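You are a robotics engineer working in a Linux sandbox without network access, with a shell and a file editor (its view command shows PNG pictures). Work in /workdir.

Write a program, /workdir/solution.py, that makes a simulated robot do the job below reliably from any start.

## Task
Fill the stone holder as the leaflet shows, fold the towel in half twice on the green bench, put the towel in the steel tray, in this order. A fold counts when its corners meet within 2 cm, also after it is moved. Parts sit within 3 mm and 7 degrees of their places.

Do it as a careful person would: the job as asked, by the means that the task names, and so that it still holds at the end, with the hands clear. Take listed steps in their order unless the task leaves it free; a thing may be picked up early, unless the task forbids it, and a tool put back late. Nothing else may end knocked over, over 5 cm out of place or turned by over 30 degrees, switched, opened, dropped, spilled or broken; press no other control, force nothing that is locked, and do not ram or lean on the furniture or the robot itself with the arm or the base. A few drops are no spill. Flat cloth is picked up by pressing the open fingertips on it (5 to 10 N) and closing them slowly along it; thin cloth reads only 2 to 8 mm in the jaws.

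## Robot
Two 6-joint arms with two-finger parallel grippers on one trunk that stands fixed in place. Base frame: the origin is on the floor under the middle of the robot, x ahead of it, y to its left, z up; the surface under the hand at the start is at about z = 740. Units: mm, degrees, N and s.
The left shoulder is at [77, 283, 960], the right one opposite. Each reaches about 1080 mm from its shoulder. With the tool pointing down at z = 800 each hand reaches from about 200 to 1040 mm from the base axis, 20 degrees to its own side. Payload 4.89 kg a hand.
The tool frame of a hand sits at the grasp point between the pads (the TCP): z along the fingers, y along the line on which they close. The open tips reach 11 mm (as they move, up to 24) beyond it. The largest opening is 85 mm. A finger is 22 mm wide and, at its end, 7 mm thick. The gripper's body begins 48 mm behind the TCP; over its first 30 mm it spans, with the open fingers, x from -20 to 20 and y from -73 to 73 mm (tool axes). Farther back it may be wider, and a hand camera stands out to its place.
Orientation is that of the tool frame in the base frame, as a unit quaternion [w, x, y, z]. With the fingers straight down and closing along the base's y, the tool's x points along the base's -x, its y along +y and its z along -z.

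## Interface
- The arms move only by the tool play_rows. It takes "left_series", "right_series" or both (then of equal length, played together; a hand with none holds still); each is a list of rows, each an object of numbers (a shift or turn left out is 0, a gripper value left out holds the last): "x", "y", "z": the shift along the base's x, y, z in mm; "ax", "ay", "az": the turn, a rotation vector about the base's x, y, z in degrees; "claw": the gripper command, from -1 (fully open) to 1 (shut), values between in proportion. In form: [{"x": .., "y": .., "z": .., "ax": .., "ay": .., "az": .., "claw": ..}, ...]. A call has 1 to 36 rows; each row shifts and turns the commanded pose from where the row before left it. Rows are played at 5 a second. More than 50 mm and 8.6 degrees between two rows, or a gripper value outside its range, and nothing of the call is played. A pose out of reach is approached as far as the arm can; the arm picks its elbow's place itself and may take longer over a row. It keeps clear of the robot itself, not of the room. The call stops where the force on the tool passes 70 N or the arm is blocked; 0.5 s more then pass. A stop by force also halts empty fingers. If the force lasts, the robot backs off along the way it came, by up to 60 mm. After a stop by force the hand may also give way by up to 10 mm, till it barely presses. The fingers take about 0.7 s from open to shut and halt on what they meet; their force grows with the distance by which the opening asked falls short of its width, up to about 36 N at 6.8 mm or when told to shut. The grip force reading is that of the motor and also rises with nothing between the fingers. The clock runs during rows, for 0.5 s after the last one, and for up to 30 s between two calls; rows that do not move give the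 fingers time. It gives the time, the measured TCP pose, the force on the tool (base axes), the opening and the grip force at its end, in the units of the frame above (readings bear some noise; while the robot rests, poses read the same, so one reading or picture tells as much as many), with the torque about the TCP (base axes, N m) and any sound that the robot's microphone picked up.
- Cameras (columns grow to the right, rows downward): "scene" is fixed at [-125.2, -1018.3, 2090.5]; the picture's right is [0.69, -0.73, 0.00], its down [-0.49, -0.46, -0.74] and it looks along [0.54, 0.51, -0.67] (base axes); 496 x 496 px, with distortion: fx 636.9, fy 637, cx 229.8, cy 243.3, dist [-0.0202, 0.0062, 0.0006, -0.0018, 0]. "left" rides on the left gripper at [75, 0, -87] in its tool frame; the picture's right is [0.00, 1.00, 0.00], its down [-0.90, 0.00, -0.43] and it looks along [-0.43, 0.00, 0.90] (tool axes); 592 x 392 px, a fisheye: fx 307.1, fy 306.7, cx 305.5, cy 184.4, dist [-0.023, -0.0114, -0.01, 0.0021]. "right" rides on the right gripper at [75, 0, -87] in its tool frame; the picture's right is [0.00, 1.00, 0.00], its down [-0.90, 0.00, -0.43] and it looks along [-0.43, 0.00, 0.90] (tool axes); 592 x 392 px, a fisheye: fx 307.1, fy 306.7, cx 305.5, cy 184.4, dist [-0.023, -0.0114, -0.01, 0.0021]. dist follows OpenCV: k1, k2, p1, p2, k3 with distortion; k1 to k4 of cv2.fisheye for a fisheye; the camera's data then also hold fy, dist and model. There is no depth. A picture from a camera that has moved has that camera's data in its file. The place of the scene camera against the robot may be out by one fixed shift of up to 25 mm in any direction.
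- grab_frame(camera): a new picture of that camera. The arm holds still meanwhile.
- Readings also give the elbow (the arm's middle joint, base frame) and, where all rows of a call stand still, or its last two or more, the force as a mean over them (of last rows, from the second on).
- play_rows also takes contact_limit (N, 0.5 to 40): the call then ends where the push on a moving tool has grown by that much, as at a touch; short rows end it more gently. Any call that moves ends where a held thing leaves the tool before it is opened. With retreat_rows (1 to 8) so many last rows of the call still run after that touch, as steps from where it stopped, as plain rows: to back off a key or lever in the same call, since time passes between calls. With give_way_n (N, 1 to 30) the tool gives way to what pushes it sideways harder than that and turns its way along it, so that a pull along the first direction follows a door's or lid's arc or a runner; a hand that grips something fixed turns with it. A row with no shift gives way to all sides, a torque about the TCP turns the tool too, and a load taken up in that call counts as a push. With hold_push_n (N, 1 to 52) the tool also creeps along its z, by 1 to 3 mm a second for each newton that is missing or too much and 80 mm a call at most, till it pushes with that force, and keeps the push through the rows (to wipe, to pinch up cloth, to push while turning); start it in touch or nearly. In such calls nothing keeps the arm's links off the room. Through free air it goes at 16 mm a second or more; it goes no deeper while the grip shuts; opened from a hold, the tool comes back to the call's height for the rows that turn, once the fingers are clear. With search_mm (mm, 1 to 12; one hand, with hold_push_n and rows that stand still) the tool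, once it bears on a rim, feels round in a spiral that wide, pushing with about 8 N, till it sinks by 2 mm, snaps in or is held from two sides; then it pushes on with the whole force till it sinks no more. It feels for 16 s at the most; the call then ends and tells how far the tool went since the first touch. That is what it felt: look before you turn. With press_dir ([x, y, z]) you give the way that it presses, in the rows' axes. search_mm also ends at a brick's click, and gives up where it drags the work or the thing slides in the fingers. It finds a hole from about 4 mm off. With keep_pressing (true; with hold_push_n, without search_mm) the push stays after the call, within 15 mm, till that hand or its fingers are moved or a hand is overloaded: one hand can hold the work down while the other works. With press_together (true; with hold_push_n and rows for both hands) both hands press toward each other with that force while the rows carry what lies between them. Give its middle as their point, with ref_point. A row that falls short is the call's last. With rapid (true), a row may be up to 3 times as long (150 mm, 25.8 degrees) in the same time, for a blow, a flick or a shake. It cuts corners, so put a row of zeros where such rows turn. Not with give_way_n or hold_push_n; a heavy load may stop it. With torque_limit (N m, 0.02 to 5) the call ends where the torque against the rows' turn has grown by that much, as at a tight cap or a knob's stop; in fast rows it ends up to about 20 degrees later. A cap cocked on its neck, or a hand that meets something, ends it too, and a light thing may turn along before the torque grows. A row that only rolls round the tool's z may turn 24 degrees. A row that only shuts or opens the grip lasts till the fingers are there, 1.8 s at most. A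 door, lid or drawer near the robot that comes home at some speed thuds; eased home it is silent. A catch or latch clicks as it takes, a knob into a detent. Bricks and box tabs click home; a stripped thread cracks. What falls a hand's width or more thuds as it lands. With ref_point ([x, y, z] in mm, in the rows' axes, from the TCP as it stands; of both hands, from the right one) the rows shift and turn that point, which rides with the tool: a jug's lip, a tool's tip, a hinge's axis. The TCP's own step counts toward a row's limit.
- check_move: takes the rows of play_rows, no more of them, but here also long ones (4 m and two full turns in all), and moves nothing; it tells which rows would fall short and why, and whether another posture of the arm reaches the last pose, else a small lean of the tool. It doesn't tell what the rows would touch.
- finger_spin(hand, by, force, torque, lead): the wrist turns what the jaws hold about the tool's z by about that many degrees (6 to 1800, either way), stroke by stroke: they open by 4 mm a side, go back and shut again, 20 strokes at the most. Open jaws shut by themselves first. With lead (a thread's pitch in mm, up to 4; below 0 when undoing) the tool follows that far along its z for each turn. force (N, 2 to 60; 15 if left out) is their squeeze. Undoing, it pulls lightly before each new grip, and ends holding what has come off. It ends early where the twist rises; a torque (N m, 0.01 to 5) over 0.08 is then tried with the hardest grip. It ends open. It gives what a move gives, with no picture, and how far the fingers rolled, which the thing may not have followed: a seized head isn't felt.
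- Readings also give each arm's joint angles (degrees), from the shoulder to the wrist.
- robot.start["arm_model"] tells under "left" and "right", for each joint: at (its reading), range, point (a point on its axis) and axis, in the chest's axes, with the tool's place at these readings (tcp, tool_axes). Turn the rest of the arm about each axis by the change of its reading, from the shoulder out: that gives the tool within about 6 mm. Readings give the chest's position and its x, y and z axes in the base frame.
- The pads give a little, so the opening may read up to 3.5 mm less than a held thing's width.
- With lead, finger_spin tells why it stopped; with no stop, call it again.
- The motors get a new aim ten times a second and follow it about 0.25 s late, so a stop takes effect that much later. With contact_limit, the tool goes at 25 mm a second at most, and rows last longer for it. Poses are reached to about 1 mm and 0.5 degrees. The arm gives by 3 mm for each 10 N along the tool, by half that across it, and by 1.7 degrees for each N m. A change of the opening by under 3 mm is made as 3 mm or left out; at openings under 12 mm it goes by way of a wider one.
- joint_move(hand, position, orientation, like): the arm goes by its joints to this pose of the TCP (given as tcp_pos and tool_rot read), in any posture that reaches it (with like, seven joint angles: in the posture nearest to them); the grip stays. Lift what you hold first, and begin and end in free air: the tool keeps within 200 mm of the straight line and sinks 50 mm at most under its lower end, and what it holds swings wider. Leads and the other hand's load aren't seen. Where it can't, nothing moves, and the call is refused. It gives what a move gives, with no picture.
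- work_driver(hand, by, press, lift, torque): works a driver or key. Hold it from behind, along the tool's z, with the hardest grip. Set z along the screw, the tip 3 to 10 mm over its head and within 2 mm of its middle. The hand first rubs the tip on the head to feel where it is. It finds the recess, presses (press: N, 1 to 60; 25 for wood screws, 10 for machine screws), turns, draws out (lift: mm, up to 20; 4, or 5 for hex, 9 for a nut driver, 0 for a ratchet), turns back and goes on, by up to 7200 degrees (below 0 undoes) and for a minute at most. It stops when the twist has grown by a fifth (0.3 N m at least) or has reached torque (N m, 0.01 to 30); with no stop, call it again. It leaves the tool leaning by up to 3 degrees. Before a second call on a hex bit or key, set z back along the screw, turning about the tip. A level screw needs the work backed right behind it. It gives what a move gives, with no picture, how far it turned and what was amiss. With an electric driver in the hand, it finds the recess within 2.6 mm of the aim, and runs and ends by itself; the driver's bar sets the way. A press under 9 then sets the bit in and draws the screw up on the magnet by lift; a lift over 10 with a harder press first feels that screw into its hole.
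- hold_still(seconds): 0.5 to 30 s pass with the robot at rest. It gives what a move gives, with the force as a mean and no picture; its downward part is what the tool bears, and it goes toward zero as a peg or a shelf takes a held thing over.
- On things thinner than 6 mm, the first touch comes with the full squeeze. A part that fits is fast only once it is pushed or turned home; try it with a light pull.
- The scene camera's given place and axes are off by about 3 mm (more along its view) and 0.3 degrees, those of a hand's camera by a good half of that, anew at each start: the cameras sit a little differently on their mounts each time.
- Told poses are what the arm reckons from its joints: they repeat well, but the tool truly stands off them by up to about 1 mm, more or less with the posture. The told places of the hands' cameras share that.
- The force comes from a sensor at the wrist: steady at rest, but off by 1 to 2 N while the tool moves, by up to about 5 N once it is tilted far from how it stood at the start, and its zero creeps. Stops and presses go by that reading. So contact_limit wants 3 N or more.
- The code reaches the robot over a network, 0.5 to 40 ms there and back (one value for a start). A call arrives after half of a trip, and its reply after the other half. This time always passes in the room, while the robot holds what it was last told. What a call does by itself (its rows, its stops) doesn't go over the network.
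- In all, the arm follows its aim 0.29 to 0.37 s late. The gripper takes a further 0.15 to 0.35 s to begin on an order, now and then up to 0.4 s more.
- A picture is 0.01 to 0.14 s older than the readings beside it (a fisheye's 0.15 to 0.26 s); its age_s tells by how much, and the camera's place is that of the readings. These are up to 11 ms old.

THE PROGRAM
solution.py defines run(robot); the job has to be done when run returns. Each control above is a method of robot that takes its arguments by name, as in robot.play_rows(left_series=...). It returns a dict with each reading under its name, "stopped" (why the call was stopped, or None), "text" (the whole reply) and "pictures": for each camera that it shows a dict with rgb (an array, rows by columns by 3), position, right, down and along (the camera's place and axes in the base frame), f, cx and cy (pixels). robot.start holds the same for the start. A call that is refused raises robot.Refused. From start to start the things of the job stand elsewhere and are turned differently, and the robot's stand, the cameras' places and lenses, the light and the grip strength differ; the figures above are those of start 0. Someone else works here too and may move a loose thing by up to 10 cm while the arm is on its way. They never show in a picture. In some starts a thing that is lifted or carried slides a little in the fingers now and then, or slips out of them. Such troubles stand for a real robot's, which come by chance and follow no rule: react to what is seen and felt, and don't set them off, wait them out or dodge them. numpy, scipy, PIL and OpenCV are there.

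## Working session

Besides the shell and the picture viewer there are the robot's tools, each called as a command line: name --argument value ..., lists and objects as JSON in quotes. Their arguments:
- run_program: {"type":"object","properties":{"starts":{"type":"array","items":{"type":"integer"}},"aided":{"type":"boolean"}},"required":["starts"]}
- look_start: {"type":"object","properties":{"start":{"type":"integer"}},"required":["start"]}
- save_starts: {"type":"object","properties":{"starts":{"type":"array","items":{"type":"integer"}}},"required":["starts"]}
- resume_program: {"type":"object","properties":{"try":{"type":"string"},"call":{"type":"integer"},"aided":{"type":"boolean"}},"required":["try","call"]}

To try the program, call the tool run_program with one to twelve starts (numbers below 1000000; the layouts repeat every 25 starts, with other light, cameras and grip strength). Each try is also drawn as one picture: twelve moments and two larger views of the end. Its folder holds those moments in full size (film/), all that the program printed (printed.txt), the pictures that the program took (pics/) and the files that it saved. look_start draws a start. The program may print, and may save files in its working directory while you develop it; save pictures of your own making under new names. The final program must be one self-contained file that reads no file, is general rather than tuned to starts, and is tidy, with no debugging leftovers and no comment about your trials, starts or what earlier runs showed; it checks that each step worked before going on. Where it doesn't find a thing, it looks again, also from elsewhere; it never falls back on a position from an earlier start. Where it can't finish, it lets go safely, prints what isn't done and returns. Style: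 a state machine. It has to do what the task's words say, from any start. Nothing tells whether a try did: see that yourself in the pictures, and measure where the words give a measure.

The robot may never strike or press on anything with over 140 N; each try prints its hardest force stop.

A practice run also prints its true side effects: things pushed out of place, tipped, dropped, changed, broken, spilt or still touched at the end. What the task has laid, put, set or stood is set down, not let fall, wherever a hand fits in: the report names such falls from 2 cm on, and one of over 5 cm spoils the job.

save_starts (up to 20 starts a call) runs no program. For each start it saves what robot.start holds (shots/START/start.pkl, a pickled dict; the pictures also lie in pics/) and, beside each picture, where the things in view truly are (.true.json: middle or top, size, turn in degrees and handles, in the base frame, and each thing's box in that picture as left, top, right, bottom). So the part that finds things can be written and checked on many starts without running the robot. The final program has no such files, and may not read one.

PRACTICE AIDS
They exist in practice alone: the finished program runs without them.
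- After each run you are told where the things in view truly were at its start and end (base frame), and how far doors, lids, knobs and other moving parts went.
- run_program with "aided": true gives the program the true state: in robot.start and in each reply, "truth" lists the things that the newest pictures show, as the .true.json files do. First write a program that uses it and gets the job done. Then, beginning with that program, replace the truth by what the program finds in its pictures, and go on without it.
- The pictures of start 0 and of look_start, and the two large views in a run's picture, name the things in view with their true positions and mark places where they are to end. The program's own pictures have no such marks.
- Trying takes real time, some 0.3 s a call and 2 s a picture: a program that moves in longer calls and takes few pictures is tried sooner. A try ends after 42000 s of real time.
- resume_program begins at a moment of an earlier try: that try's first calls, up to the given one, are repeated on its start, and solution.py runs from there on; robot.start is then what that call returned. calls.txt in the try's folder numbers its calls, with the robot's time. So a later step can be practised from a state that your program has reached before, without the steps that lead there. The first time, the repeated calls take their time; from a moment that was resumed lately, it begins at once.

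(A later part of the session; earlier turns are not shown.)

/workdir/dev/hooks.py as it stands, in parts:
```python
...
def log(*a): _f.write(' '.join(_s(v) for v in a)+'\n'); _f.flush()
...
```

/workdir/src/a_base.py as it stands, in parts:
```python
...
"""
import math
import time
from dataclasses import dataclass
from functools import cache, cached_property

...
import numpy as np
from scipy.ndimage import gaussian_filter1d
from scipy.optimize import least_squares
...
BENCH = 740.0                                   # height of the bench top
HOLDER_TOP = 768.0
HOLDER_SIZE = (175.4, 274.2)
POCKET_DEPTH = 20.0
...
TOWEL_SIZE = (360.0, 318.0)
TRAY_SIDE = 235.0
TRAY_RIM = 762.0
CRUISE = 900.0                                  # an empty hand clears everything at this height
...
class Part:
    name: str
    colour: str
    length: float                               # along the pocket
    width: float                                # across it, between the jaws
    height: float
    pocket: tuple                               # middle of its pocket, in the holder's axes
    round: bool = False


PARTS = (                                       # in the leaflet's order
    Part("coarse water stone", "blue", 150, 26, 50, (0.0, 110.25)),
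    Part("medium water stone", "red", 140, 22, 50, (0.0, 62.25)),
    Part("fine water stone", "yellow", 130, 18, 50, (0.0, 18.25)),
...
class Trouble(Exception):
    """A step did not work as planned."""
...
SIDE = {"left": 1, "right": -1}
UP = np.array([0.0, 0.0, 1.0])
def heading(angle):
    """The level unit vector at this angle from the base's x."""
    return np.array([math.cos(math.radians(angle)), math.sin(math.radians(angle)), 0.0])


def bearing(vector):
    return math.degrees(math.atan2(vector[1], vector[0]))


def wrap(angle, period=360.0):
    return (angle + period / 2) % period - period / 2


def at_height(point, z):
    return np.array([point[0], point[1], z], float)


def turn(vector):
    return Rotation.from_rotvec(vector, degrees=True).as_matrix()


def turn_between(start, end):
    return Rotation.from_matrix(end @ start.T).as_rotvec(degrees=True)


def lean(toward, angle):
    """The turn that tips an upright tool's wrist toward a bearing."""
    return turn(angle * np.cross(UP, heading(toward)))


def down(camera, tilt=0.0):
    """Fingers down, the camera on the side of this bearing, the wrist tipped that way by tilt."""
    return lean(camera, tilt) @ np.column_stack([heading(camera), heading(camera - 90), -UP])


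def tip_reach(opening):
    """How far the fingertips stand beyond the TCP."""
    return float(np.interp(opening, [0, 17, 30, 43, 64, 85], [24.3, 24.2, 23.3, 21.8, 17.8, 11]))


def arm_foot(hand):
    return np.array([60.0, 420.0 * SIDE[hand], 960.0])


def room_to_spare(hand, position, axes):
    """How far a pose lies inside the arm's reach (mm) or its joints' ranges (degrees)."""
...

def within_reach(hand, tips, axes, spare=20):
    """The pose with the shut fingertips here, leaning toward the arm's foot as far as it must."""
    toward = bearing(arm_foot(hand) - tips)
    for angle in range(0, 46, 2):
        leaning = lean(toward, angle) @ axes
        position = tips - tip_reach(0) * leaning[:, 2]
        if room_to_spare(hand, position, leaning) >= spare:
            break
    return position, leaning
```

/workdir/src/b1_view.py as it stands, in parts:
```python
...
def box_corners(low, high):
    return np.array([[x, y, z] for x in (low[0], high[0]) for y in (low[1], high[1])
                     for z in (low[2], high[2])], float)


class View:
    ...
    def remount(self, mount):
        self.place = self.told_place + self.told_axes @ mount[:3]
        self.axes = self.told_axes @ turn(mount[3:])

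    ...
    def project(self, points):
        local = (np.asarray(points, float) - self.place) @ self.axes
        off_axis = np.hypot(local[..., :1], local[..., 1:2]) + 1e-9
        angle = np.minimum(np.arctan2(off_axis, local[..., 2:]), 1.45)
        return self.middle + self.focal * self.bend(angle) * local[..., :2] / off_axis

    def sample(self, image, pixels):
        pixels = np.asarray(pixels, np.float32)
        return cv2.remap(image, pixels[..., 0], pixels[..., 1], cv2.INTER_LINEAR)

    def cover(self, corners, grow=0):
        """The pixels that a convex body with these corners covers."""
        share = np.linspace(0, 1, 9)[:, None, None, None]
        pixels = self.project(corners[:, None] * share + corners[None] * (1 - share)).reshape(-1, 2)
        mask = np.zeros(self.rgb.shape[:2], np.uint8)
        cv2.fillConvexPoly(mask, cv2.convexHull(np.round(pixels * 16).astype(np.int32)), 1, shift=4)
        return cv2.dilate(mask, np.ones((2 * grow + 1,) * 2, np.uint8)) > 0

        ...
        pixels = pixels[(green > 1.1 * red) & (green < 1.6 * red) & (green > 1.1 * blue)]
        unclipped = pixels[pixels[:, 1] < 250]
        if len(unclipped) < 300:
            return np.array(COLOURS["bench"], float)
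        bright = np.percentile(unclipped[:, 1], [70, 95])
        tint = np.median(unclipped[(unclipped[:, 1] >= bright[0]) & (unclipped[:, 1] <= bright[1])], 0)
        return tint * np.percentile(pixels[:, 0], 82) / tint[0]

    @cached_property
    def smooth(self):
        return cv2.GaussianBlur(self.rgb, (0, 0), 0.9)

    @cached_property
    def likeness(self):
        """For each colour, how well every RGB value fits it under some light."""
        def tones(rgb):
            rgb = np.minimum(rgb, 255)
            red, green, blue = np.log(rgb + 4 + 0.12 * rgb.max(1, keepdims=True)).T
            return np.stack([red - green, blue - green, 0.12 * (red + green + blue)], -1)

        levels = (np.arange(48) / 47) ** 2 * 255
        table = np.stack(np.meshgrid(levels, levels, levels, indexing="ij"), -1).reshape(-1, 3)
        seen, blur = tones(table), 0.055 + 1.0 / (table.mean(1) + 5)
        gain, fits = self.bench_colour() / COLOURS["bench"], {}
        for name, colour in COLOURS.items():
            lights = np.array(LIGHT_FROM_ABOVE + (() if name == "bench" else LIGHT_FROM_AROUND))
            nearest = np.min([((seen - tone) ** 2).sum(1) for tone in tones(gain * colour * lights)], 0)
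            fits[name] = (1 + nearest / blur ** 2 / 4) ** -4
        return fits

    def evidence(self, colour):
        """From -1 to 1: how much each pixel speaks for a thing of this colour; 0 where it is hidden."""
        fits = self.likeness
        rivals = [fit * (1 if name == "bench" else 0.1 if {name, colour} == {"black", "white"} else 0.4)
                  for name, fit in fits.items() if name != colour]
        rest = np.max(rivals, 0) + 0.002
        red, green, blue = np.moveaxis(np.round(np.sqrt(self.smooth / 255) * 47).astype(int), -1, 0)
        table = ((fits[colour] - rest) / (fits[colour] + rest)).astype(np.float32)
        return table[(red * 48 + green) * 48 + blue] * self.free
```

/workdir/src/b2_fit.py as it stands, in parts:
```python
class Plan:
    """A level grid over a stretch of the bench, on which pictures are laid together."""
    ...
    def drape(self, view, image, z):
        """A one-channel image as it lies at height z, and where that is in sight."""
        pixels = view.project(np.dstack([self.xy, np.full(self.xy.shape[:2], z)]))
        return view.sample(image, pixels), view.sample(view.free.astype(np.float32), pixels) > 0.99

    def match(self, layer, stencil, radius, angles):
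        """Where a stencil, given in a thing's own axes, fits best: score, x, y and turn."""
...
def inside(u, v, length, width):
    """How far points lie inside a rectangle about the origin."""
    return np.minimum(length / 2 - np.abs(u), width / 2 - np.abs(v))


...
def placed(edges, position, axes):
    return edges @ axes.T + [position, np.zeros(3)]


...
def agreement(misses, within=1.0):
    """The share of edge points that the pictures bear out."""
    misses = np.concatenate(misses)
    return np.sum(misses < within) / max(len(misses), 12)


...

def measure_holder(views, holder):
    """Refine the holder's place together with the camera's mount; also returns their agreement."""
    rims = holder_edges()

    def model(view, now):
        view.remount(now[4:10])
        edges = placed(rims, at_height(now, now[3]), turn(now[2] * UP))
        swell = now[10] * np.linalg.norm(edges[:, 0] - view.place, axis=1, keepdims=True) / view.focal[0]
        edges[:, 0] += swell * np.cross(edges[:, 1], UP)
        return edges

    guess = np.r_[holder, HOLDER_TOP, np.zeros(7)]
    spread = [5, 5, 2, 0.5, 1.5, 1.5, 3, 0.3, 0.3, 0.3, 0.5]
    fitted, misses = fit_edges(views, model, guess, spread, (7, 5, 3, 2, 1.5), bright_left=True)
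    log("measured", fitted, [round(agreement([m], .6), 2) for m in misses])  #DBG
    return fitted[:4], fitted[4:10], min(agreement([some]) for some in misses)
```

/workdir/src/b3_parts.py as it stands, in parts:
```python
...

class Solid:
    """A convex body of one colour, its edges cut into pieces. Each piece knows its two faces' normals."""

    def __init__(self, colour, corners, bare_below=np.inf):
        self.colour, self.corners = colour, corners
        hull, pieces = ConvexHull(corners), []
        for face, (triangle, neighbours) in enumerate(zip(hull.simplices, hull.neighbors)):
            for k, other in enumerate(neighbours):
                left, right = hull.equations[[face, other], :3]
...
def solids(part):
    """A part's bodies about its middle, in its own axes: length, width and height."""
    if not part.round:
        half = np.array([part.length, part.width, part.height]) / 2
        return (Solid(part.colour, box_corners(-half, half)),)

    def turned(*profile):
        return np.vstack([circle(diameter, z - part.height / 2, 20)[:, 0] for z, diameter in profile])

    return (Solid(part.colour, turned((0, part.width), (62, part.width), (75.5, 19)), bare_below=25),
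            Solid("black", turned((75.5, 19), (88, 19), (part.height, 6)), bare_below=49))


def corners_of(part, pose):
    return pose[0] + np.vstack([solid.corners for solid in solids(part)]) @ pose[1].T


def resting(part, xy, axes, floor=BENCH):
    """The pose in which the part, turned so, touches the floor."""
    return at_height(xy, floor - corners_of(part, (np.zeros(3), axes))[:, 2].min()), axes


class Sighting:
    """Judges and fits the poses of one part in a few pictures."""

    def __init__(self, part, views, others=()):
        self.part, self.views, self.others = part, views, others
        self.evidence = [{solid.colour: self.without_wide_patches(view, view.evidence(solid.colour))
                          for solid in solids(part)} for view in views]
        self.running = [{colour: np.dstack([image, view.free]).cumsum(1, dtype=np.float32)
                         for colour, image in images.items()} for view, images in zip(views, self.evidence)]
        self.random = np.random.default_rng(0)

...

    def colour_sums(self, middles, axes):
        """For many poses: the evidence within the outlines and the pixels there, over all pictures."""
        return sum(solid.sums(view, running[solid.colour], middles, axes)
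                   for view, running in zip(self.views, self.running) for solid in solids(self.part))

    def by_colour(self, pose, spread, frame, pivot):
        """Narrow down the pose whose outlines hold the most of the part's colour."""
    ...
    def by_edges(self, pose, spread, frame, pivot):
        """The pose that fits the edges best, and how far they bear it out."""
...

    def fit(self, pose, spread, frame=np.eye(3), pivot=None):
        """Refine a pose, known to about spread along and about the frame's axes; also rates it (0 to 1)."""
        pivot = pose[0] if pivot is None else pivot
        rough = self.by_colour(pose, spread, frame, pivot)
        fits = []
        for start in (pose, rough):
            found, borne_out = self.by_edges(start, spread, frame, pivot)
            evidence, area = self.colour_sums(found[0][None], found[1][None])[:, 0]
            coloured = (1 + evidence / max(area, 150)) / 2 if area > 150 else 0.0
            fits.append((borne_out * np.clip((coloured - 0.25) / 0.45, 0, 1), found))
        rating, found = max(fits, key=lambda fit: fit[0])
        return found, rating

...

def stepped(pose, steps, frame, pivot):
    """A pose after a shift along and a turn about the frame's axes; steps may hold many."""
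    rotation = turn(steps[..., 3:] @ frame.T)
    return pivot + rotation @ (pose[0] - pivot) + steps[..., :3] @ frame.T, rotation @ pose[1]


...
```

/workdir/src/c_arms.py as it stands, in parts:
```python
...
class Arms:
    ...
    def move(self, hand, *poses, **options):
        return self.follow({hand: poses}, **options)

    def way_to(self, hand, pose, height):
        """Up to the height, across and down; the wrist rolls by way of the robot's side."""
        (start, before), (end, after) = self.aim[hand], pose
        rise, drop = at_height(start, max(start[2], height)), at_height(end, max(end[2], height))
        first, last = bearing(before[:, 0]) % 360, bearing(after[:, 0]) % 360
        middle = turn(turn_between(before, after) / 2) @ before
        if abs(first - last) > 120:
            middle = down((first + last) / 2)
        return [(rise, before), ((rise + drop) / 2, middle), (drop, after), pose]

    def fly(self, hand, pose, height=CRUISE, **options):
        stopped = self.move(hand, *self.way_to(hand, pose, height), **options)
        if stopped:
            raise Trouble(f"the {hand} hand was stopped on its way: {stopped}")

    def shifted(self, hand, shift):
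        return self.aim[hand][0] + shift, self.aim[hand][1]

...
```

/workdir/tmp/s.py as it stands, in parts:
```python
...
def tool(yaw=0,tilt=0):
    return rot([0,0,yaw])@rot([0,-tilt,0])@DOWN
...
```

```bash
cd /workdir
python3 - <<'E'
p='/workdir/src/b3_parts.py'; s=open(p).read()
s=s.replace('''        half = np.array([part.length, part.width, part.height]) / 2
        return (Solid(part.colour, box_corners(-half, half)),)
''','''        half = part.size / 2 - 0.4              # the rounded edges make it look smaller
        return (Solid(part.colour, box_corners(-half, half)),)
''')
s=s.replace("floor - corners_of(part, (np.zeros(3), axes))[:, 2].min()), axes","floor + standing_height(part, axes) / 2), axes")
s=s.replace('''def resting(part''','''def standing_height(part, axes):
    return np.abs(axes[2]) @ part.size


def resting(part''')
a=s.index("    def __init__(self, part, views, others=()):"); b=s.index("    def colour_sums")
s=s[:a]+'''    def __init__(self, part, views, others=()):
        self.part, self.views, self.others = part, views, others
        self.running = [{solid.colour: np.dstack([evidence_of(part, solid.colour, view), view.free])
                         .cumsum(1, dtype=np.float32) for solid in solids(part)} for view in views]
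        self.random = np.random.default_rng(0)

'''+s[b:]
s=s.replace('''class Sighting:''','''def evidence_of(part, colour, view):
    """The view's evidence of a colour, less the patches too wide to be the part (floor, towel, tray)."""
    evidence = view.evidence(colour)
    if colour not in ("black", "white"):
        return evidence
    radius = 0.6 * np.hypot(*np.sort(part.size)[:2]) * view.focal[0] / max(view.place[2] - BENCH - 70, 50)
    patches = cv2.morphologyEx(((evidence > 0) | ~view.free).astype(np.uint8), cv2.MORPH_CLOSE, np.ones((7, 7)))
    cores = cv2.distanceTransform(patches, cv2.DIST_L2, 5) > radius
    wide = cv2.distanceTransform((~cores).astype(np.uint8), cv2.DIST_L2, 5) < radius + 3
    return np.where(wide, np.minimum(evidence, 0), evidence)


class Sighting:''')
a=s.index("    def fit(self"); b=s.index("def stepped(")
s=s[:a]+'''    def coloured(self, pose):
        """The share of the outlines that has the part's colour; None if too little is in sight."""
        evidence, area = self.colour_sums(pose[0][None], pose[1][None])[:, 0]
        return (1 + evidence / area) / 2 if area > 200 else None

    def fit(self, pose, spread, frame=np.eye(3), pivot=None):
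        """Refine a pose, known to about spread along and about the frame's axes; also rates it (0 to 1)."""
        pivot = pose[0] if pivot is None else pivot
        fits = []
        for start in (pose, self.by_colour(pose, spread, frame, pivot)):
            found, borne_out = self.by_edges(start, spread, frame, pivot)
            fits.append((found, borne_out * np.clip(((self.coloured(found) or 0) - 0.25) / 0.45, 0, 1)))
        return max(fits, key=lambda fit: fit[1])

    def rough_pose(self, xy, rest, floor):
        """The best of many places and turns about a spot, for one way of resting."""
        count, reach = 900, 8 + self.part.size.max() / 7
        axes = turn(self.random.uniform(0, 360, (count, 1)) * UP) @ rest
        middles = resting(self.part, xy, rest, floor)[0] + self.random.normal(0, reach, (count, 3)) * [1, 1, 0]
        best = self.colour_sums(middles, axes)[0].argmax()
        return self.by_colour((middles[best], axes[best]), (6, 6, 0.1, 0.1, 0.1, 8), np.eye(3), middles[best])


def colour_spots(part, views, plan, count=4):
    """Where the part's colour gathers on the bench, best first."""
    total, seen = 0.0, 0
    for view in views:
        evidence = np.maximum(evidence_of(part, part.colour, view), -0.3)
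        for z in (BENCH + 8, BENCH + 20, BENCH + 36):
            values, in_sight = plan.drape(view, evidence, z)
            total, seen = total + values * in_sight, seen + in_sight
    layer = ((total - 0.3 * np.maximum(6 - seen, 0)) / np.maximum(seen, 6)).astype(np.float32)
    size = math.sqrt(part.length * part.width) / 4 / plan.CELL
    peaks = cv2.GaussianBlur(layer, (0, 0), size) - 0.8 * cv2.GaussianBlur(layer, (0, 0), 3 * size)
    for _ in range(count):
        xy = plan.xy[np.unravel_index(peaks.argmax(), peaks.shape)]
        peaks[np.linalg.norm(plan.xy - xy, axis=2) < 30 + part.length / 3] = -np.inf
        yield xy


def nearest_views(views, point, count=4):
    showing = [view for view in views if view.shows(point)]
    return sorted(showing, key=lambda view: np.linalg.norm(view.place - point))[:count]


def search_part(part, views, plan, others):
    """The part's pose, upright if it is, else lying or leaning anyhow; None if it is not seen."""
    spots = [(xy, nearest_views(views, at_height(xy, BENCH + 25))) for xy in colour_spots(part, views, plan)]
    spots = [(xy, Sighting(part, some, others)) for xy, some in spots if len(some) > 1]
    rests = [np.eye(3), turn([90, 0, 0])] + [turn([0, 90, 0])] * (not part.round)
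    best = None, LIKELY
    for spread, ways, floors, count in ((RESTING, rests[:1], [BENCH], 4), (RESTING, rests[1:], [BENCH], 4),
                                        (ANYHOW, rests, [BENCH, HOLDER_TOP], 2)):
        for xy, sighting in spots[:count]:
            fits = [sighting.fit(sighting.rough_pose(xy, rest, floor), spread) for rest in ways for floor in floors]
            best = max([best] + fits, key=lambda fit: fit[1])
            log("search", part.colour, xy, [fit[1] for fit in fits])  #DBG
            if best[1] > SURE:
                return best[0]
    return best[0]


'''+s[b:]
s=s.replace('''class Solid:''','''RESTING = (4, 4, 0.3, 0.2, 0.2, 4)              # how well a pose is known: shifts, then turns
ANYHOW = (6, 6, 10, 14, 14, 6)
SURE, LIKELY = 0.7, 0.45                        # ratings of a fit


class Solid:''')
open(p,'w').write(s)
p='/workdir/src/a_base.py'; s=open(p).read()
s=s.replace('''    round: bool = False
''','''    round: bool = False

    @property
    def size(self):
        return np.array([self.length, self.width, self.height], float)
''')
s=s.replace('''def within_reach(''','''def turning(hand, start, end, shares):
    """The tool's axes at these shares of a way; the wrist rolls the way round that its joint allows."""
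    def facing(position, axes):
        arm = bearing(position - arm_foot(hand)) + 10 * SIDE[hand]
        return arm + wrap(bearing(axes[:, 1]) - 90 - arm)

    swing = facing(*end) - facing(*start)
    rest = turn_between(start[1], turn(-swing * UP) @ end[1])
    shares = np.asarray(shares)[:, None]
    return turn(shares * swing * UP) @ turn(shares * rest) @ start[1]


def within_reach(''')
s=s.replace("from dataclasses import dataclass\n","from dataclasses import dataclass, replace\n").replace("import math\nimport time\n","import itertools\nimport math\nfrom collections import Counter\n")
open(p,'w').write(s)
p='/workdir/src/b1_view.py'; s=open(p).read()
s=s.replace('''    def cover(self''','''    def shows(self, point):
        return self.sample(self.free.astype(np.float32), self.project(point)[None, None])[0, 0] > 0.99

    def cover(self''')
s=s.replace('''        rest = np.max(rivals, 0) + 0.002
        red, green, blue = np.moveaxis(np.round(np.sqrt(self.smooth / 255) * 47).astype(int), -1, 0)
        table = ((fits[colour] - rest) / (fits[colour] + rest)).astype(np.float32)
        return table[(red * 48 + green) * 48 + blue] * self.free
''','''        rest = np.max(rivals, 0) + 0.002
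        return ((fits[colour] - rest) / (fits[colour] + rest)).astype(np.float32)[self.entries] * self.free
''')
s=s.replace('''    @cached_property
    def likeness''','''    @cached_property
    def entries(self):
        """Each pixel's entry in the tables of likeness."""
        return np.round(np.sqrt(self.smooth / 255) * 47).astype(np.int32) @ np.array([48 * 48, 48, 1], np.int32)

    @cached_property
    def likeness''')
s=s.replace("fits[name] = (1 + nearest / blur ** 2 / 4) ** -4","fits[name] = ((1 + nearest / blur ** 2 / 4) ** -4).astype(np.float32)")
open(p,'w').write(s)
p='/workdir/src/c_arms.py'; s=open(p).read()
a=s.index("    def way_to("); b=s.index("    def shifted(")
s=s[:a]+'''    def fly(self, hand, pose, height=CRUISE, opening=None):
        """Up to the height, across and down."""
        start = self.aim[hand]
        rise, drop = (at_height(end[0], max(end[0][2], height)) for end in (start, pose))
        shares = np.linspace(0, 1, 4)
        across = zip(rise + shares[:, None] * (drop - rise), turning(hand, start, pose, shares))
        stopped = self.move(hand, *across, pose, opening=opening)
        if stopped:
            raise Trouble(f"the {hand} hand was stopped on its way")

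'''+s[b:]
open(p,'w').write(s)
p='/workdir/src/b2_fit.py'; s=open(p).read()
s=s.replace('''def measure_holder(views, holder):
    """Refine the holder's place together with the camera's mount; also returns their agreement."""''','''def measure_holder(views, holder, known_to):
    """Refine the holder's x, y and turn together with the camera's mount; also rates the fit."""''')
s=s.replace('''        view.remount(now[4:10])
        edges = placed(rims, at_height(now, now[3]), turn(now[2] * UP))
        swell = now[10] *''','''        view.remount(now[4:10])
        edges = placed(rims, at_height(now, now[3]), turn(now[2] * UP))
        swell = now[10] *''')
s=s.replace("spread = [5, 5, 2, 0.5, 1.5, 1.5, 3, 0.3, 0.3, 0.3, 0.5]","spread = [*known_to, 0.1, 1.5, 1.5, 3, 0.3, 0.3, 0.3, 0.5]")
s=s.replace("return fitted[:4], fitted[4:10]","return fitted[:3], fitted[4:10]")
s+='''

# ---------------------------------------------------------------- bench, towel and tray

def bare_bench(views, plan, z=BENCH):
    """From -1 to 1 over the plan: whether the bench's own top shows there; 0 where nothing is seen."""
    total, count = 0.0, 0
    for view in views:
        values, seen = plan.drape(view, view.evidence("bench"), z)
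        weight = seen / (np.sum((plan.xy - view.place[:2]) ** 2, axis=2) + 150 ** 2) ** 2
        total, count = total + values * weight, count + weight
    return total / (count + 1e-15)


def find_bench(views, low, high):
    """The bench's front, right and left edges."""
    plan = Plan(low, high)
    bare = bare_bench(views, plan)
    from_front = (bare[:, bare.mean(0) > 0].mean(1) + 0.5).cumsum()
    front = from_front.argmin()
    from_right = (bare[front:front + 100].mean(0) + 0.3).cumsum()
    right = from_right[:len(from_right) // 2].argmin()
    left = right + from_right[right:].argmax()
    return plan.xy[front, 0, 0] + 1, plan.xy[0, right, 1] + 1, plan.xy[0, left, 1] + 1


def find_patch(plan, bare, size, angles):
    """A rectangle of this size that covers the bench: its x, y and turn, or None."""
    def stencil(u, v):
        depth = inside(u, v, *size)
        within, around = (depth > 2) & (depth < 40), (depth < -2) & (depth > -14)
        return (around / around.sum() - within / within.sum()) / 2

    score, *place = plan.match(bare, stencil, np.hypot(*size) / 2 + 16, angles)
    log("patch", size, score, place)  #DBG
    return np.array(place) if score > 0.5 else None
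'''
open(p,'w').write(s)
E
cat > src/d_scene.py <<'E'
# ---------------------------------------------------------------- room for hands and parts

def hand_balls(opening):
    """Balls (x, y, z, radius) in the tool's axes that fill the hand, its camera and the wrist."""
    gap, tip = opening / 2, tip_reach(opening)
    balls = [(75, 0, -87, 24), (48, 0, -95, 18), (0, 0, -95, 40), (0, 0, -140, 42), (0, 0, -190, 45),
             (0, 0, -242, 62)] + [(0, y, -68, 21) for y in (-20, 0, 20)]
    for s in (-1, 1):
        balls += [(x, s * (gap + 3.5), tip - z, 3.5) for x in (-8.5, 0, 8.5) for z in (2.5, 12, 22)]
        balls += [(0, s * (gap + 7), tip - 31, 8), (0, s * (gap + 12), tip - 50, 15), (0, s * (36 + gap / 2), -62, 19)]
    return np.array(balls, float)


def carried(part, pose, tool):
    """The part's pose in the tool's axes."""
    return (pose[0] - tool[0]) @ tool[1], tool[1].T @ pose[1]


def part_at(tool, hold):
    return tool[0] + tool[1] @ hold[0], tool[1] @ hold[1]


def tool_at(pose, hold):
    axes = pose[1] @ hold[1].T
    return pose[0] - axes @ hold[0], axes


def upright_box(part, pose):
    """The upright box (middle, axes, half sizes) round a part."""
    level = pose[1][:2] * part.size
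    axes = turn(bearing(level[:, np.linalg.norm(level, axis=0).argmax()]) * UP)
    return pose[0], axes, np.abs(axes.T @ pose[1]) @ part.size / 2


def slab(place, size, top, offset=(0, 0)):
    """A box that stands on the bench at a place (x, y, turn)."""
    axes = turn(place[2] * UP)
    return (at_height(place, (BENCH + top) / 2) + axes @ [*offset, 0], axes,
            np.array([*size, top - BENCH]) / 2)


def lift_needed(balls, positions, axes, boxes, aside, above):
    """For many poses: how much higher the balls must be to clear the bench and the boxes."""
    points = np.reshape(positions, (-1, 1, 3)) + balls[:, :3] @ np.reshape(axes, (-1, 3, 3)).transpose(0, 2, 1)
    floor = np.tile(BENCH + balls[:, 3], (len(points), 1))
    for middle, box_axes, half in boxes:
        beside = np.linalg.norm(np.maximum(np.abs((points - middle) @ box_axes[:, :2]) - half[:2], 0), axis=2)
        height = np.sqrt(np.maximum(balls[:, 3] ** 2 - np.maximum(beside - aside, 0) ** 2, 0))
        floor = np.where(beside < balls[:, 3] + aside, np.maximum(floor, middle[2] + half[2] + height), floor)
    return (floor + above - points[..., 2]).max(1)


@dataclass
class Grasp:
    hand: str
    hold: tuple                                 # the part's pose in the tool's axes
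    width: float
    opening: float
    face: np.ndarray                            # the normal, in the part's axes, of the face that the hand comes from
    for_pocket: bool

    def way_out(self, pose):
        """The direction in which the open hand comes and goes."""
        way = pose[1] @ self.face + 0.4 * UP
        return way / np.linalg.norm(way)


class Scene:
    """Where everything is, and the grasps and ways that this leaves."""

    def __init__(self):
        self.holder = self.towel = self.tray = self.front = self.sides = None
        self.poses = {}

    def seat(self, part):
        """The part's pose when it is home in its pocket."""
        axes = turn(self.holder[2] * UP)
        return resting(part, self.holder[:2] + axes[:2, :2] @ part.pocket, axes, HOLDER_TOP - POCKET_DEPTH)

    def part_boxes(self, but=None):
        return [upright_box(part, pose) for part, pose in self.poses.items() if part != but]

    def boxes(self, but=None):
        boxes = self.part_boxes(but) + [slab(self.holder, HOLDER_SIZE, HOLDER_TOP),
                                        slab(self.holder, (60, 480), BENCH + 60, (135, 30)),
                                        slab(self.holder, (200, 480), BENCH + 280, (265, 30))]
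        if self.towel is not None:
            boxes.append(slab(self.towel, TOWEL_SIZE, BENCH + 4))
        if self.tray is not None:
            boxes += [slab(self.tray + [0, 0, angle], (6, TRAY_SIDE), TRAY_RIM, (TRAY_SIDE / 2 - 3, 0))
                      for angle in (0, 90, 180, 270)] + [slab(self.tray, (TRAY_SIDE, TRAY_SIDE), BENCH + 4)]
        return boxes

    def cruise(self):
        return max([CRUISE] + [middle[2] + half[2] + 55 for middle, _, half in self.part_boxes()])

    def on_bench(self, points):
        """How far points lie inside the bench's front and side edges."""
        x, y = points[..., 0], points[..., 1]
        return np.minimum(x - self.front, np.minimum(y - self.sides[0], self.sides[1] - y))

    def has_room(self, grasp, pose, boxes):
        """Whether the open hand can come to the part in this pose and leave again."""
        position, axes = tool_at(pose, grasp.hold)
        way = position + np.array([0, 25, 50, 90])[:, None] * grasp.way_out(pose)
        return (-axes[2, 2] > math.cos(math.radians(71))
                and all(room_to_spare(grasp.hand, way[k], axes) > 18 for k in (0, -1))
                and lift_needed(hand_balls(grasp.opening), way, [axes] * len(way), boxes, 1.5, 1).max() <= 0)

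    def grasps(self, hand, part, pose, for_pocket):
        """The grasps that there is room for, the best first."""
        boxes, own, size = self.boxes(part), np.eye(3), part.size
        if part.round:
            standing = pose[1][2, 2] > 0.9
            frames = [pose[1].T @ square_to(pose[1][:, 2], heading(90 + angle) if standing else np.cross(UP, pose[1][:, 2]))
                      for angle in ((0, 30, -30, 60, -60, 90) if standing else (0,))]
        else:
            frames = [own]
        faces = [(2, 1)] if for_pocket else itertools.permutations(range(3), 2)
        found = []
        for frame, (outward, across), sign, flip, tilt, gap, shift in itertools.product(
                frames, faces, (1, -1), (1, -1), (15, 25) if for_pocket else (15, 25, 35, 0), (8, 4), (0, 20, -20)):
            face, closing = sign * frame[:, outward], flip * frame[:, across]
            ahead = np.cross(closing, face)
            if (size[across] > 76 or abs(pose[1][2] @ closing) > 0.7 or pose[1][2] @ face < -0.3
                    or shift and size[3 - outward - across] < 70 or part.round and face[2] < -0.5):
                continue
            axes = np.column_stack([ahead, closing, face]) @ down(180, tilt)
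            if outward == 2:
                depth = 52 if part.round else min(part.height - 27, 30)
            else:
                depth = min(size[outward] - 3 - 11 * math.sin(math.radians(tilt)) - 4 * (size[outward] > 23), 30)
            tips = face * (size[outward] / 2 - depth) + ahead * (shift + depth * math.tan(math.radians(tilt)) / 3)
            hold = carried(part, (np.zeros(3), own), (tips - tip_reach(size[across]) * axes[:, 2], axes))
            grasp = Grasp(hand, hold, size[across], min(size[across] + 2 * gap, 85), face, for_pocket)
            wrist = tool_at(pose, hold)[1]
            awkward = (abs(wrap(bearing(wrist[:, 1]) - 90)) / 60 + 3 * (1 + wrist[2, 2]) + abs(shift) / 5
                       + (8 - gap) / 2 + abs(tilt - 15) / 15)
            found.append((awkward, grasp))
        found.sort(key=lambda pair: pair[0])
        return (grasp for _, grasp in found if self.has_room(grasp, pose, boxes))

    def pocket_grasp(self, part, pose):
        return next(self.grasps("right", part, pose, True), None)

    def free_spots(self, part):
        """Bare places before the holder, those with room and near the part first."""
        steps = itertools.product(np.arange(55, 215, 25), np.arange(-210, 240, 25))
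        spots = np.array([[self.front + x, self.holder[1] + y, BENCH] for x, y in steps])
        room = self.on_bench(spots)
        for middle, axes, half in self.boxes(part):
            room = np.minimum(room, np.linalg.norm(np.maximum(np.abs((spots - middle) @ axes)[:, :2] - half[:2], 0), axis=1))
        order = np.argsort(0.08 * np.linalg.norm(spots - self.poses[part][0], axis=1) - np.minimum(room, 60))
        return spots[order[room[order] > 22]]

    def set_downs(self, part, grasp, spot, up):
        """The poses at a spot, with this own direction upward, in which the hand can leave the part."""
        boxes, closing = self.boxes(part), grasp.hold[1][1]
        for angle in (0, 30, -30, 60, -60, 90, -90, 120, -120):
            axes = turn(angle * UP) @ square_to(up, closing).T
            pose = resting(part, spot, axes)
            rims = np.pad(solids(part)[0].middles, ((0, 0), (0, 1)))
            if (self.on_bench(corners_of(part, pose)).min() > 20 and self.has_room(grasp, pose, boxes)
                    and lift_needed(rims, *pose, boxes, 10, -1)[0] <= 0):
                yield pose

    def detour(self, part):
        """A grasp and a pose on the bench from which the part can go to its pocket, or at least nearer to that."""
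        pose, spots = self.poses[part], self.free_spots(part)
        grasps = [grasp for hand in ("right", "left") for grasp in itertools.islice(self.grasps(hand, part, pose, False), 40)]
        upward = np.eye(3)[np.abs(pose[1][2]).argmax()] * np.sign(pose[1][2, np.abs(pose[1][2]).argmax()])
        for aim in ("upright", "on end", "as it is"):
            for spot, grasp in itertools.product(spots[:40], grasps):
                closing, wrist = grasp.hold[1][1], -grasp.hold[1][2]
                up = {"upright": UP * (1 if part.round else np.sign(wrist[2])),
                      "on end": np.array([np.sign(wrist[0]), 0, 0]),
                      "as it is": grasp.face if part.round else upward}[aim]
                if abs(up @ closing) > 0.1 or up @ wrist < 0.33 or aim == "on end" and part.round:
                    continue
                for target in self.set_downs(part, grasp, spot, up):
                    if self.pocket_grasp(part, target) or aim == "as it is" and np.linalg.norm(spot[:2] - pose[0][:2]) > 50:
                        return grasp, target
        raise Trouble(f"there is no room to take the {part.name}")

    def low_way(self, part, grasp, start, end):
        """The tool's poses that carry the part from start to above end, low and round what is in the way."""
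        rims = np.vstack([solid.middles for solid in solids(part)])[::2] @ grasp.hold[1].T + grasp.hold[0]
        balls = np.vstack([hand_balls(grasp.width), np.pad(rims, ((0, 0), (0, 1)))])
        boxes, ways = self.boxes(part), []
        middle = (start[0] + end[0]) / 2
        swing = np.linalg.norm(np.diff(Rotation.from_matrix(turning(grasp.hand, start, end, [0, 0.25])).as_quat(), axis=0))
        swing = 4 * np.linalg.norm(turn_between(start[1], turning(grasp.hand, start, end, [0.25])[0]))
        vias = [middle + [x, y, 0] for x in (0, -50, 50, -110, 110) for y in (0, -50, 50, -110, 110)]
        for via in vias + [end[0] - [130, 0, 0], end[0] - [0, 70, 0], end[0] - [90, 80, 0]]:
            first = np.linspace(0, 1, 2 + int(max(np.linalg.norm(via - start[0]) / 18, swing / 6)))
            second = np.linspace(0, 1, 2 + int(np.linalg.norm(end[0] - via) / 18))[1:]
            positions = np.vstack([start[0] + first[:, None] * (via - start[0]), via + second[:, None] * (end[0] - via)])
            axes = turning(grasp.hand, start, end, np.r_[first, np.ones(len(second))])
            lift = lift_needed(balls, positions, axes, boxes, 9, 14)
            positions[:, 2] = maximum_filter1d(positions[:, 2] + lift, 3)
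            risk = np.maximum(45 - self.on_bench(positions), 0)
            ways.append((np.sum(positions[:, 2] - min(start[0][2], end[0][2]) + 15 + 3 * risk), list(zip(positions, axes))))
        for _, way in sorted(ways, key=lambda pair: pair[0]):
            if all(room_to_spare(grasp.hand, *pose) > 5 for pose in way):
                return way
        raise Trouble(f"there is no way to carry the {part.name}")
E
python3 - <<'E'
p='/workdir/src/d_scene.py'; s=open(p).read()
s=s.replace("        swing = np.linalg.norm(np.diff(Rotation.from_matrix(turning(grasp.hand, start, end, [0, 0.25])).as_quat(), axis=0))\n","")
s=s.replace("def carried(part, pose, tool):\n    \"\"\"The part's pose in the tool's axes.\"\"\"","def held_as(pose, tool):\n    \"\"\"A part's pose in the tool's axes.\"\"\"").replace("carried(part, (np.zeros(3), own),","held_as((np.zeros(3), own),")
open(p,'w').write(s)
p='/workdir/src/a_base.py'; s=open(p).read()
s=s.replace("import gaussian_filter1d","import gaussian_filter1d, maximum_filter1d")
s=s.replace('''def lean(toward''','''def square_to(z, y):
    """The axes with this z and, as near as can be, this y."""
    x = np.cross(y, z)
    x /= np.linalg.norm(x)
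    return np.column_stack([x, np.cross(z, x), z])


def lean(toward''')
open(p,'w').write(s)
E
```

```text
(no output)
```

```bash
cd /workdir; wc -l src/*.py dev/*.py
```

```text
  160 src/a_base.py
  125 src/b1_view.py
  208 src/b2_fit.py
  203 src/b3_parts.py
  107 src/c_arms.py
  205 src/d_scene.py
   48 dev/ba0.py
   48 dev/ba1.py
    9 dev/build.py
   24 dev/cam0.py
   40 dev/exp_fold.py
   76 dev/exp_head.py
   53 dev/exp_mid.py
   27 dev/exp_p2.py
   59 dev/exp_pp.py
   68 dev/exp_q.py
   80 dev/exp_r.py
   65 dev/exp_r_old.py
   11 dev/hooks.py
   26 dev/lib.py
   26 dev/mock.py
   14 dev/tl.py
    9 dev/truth.py
 1691 total
```

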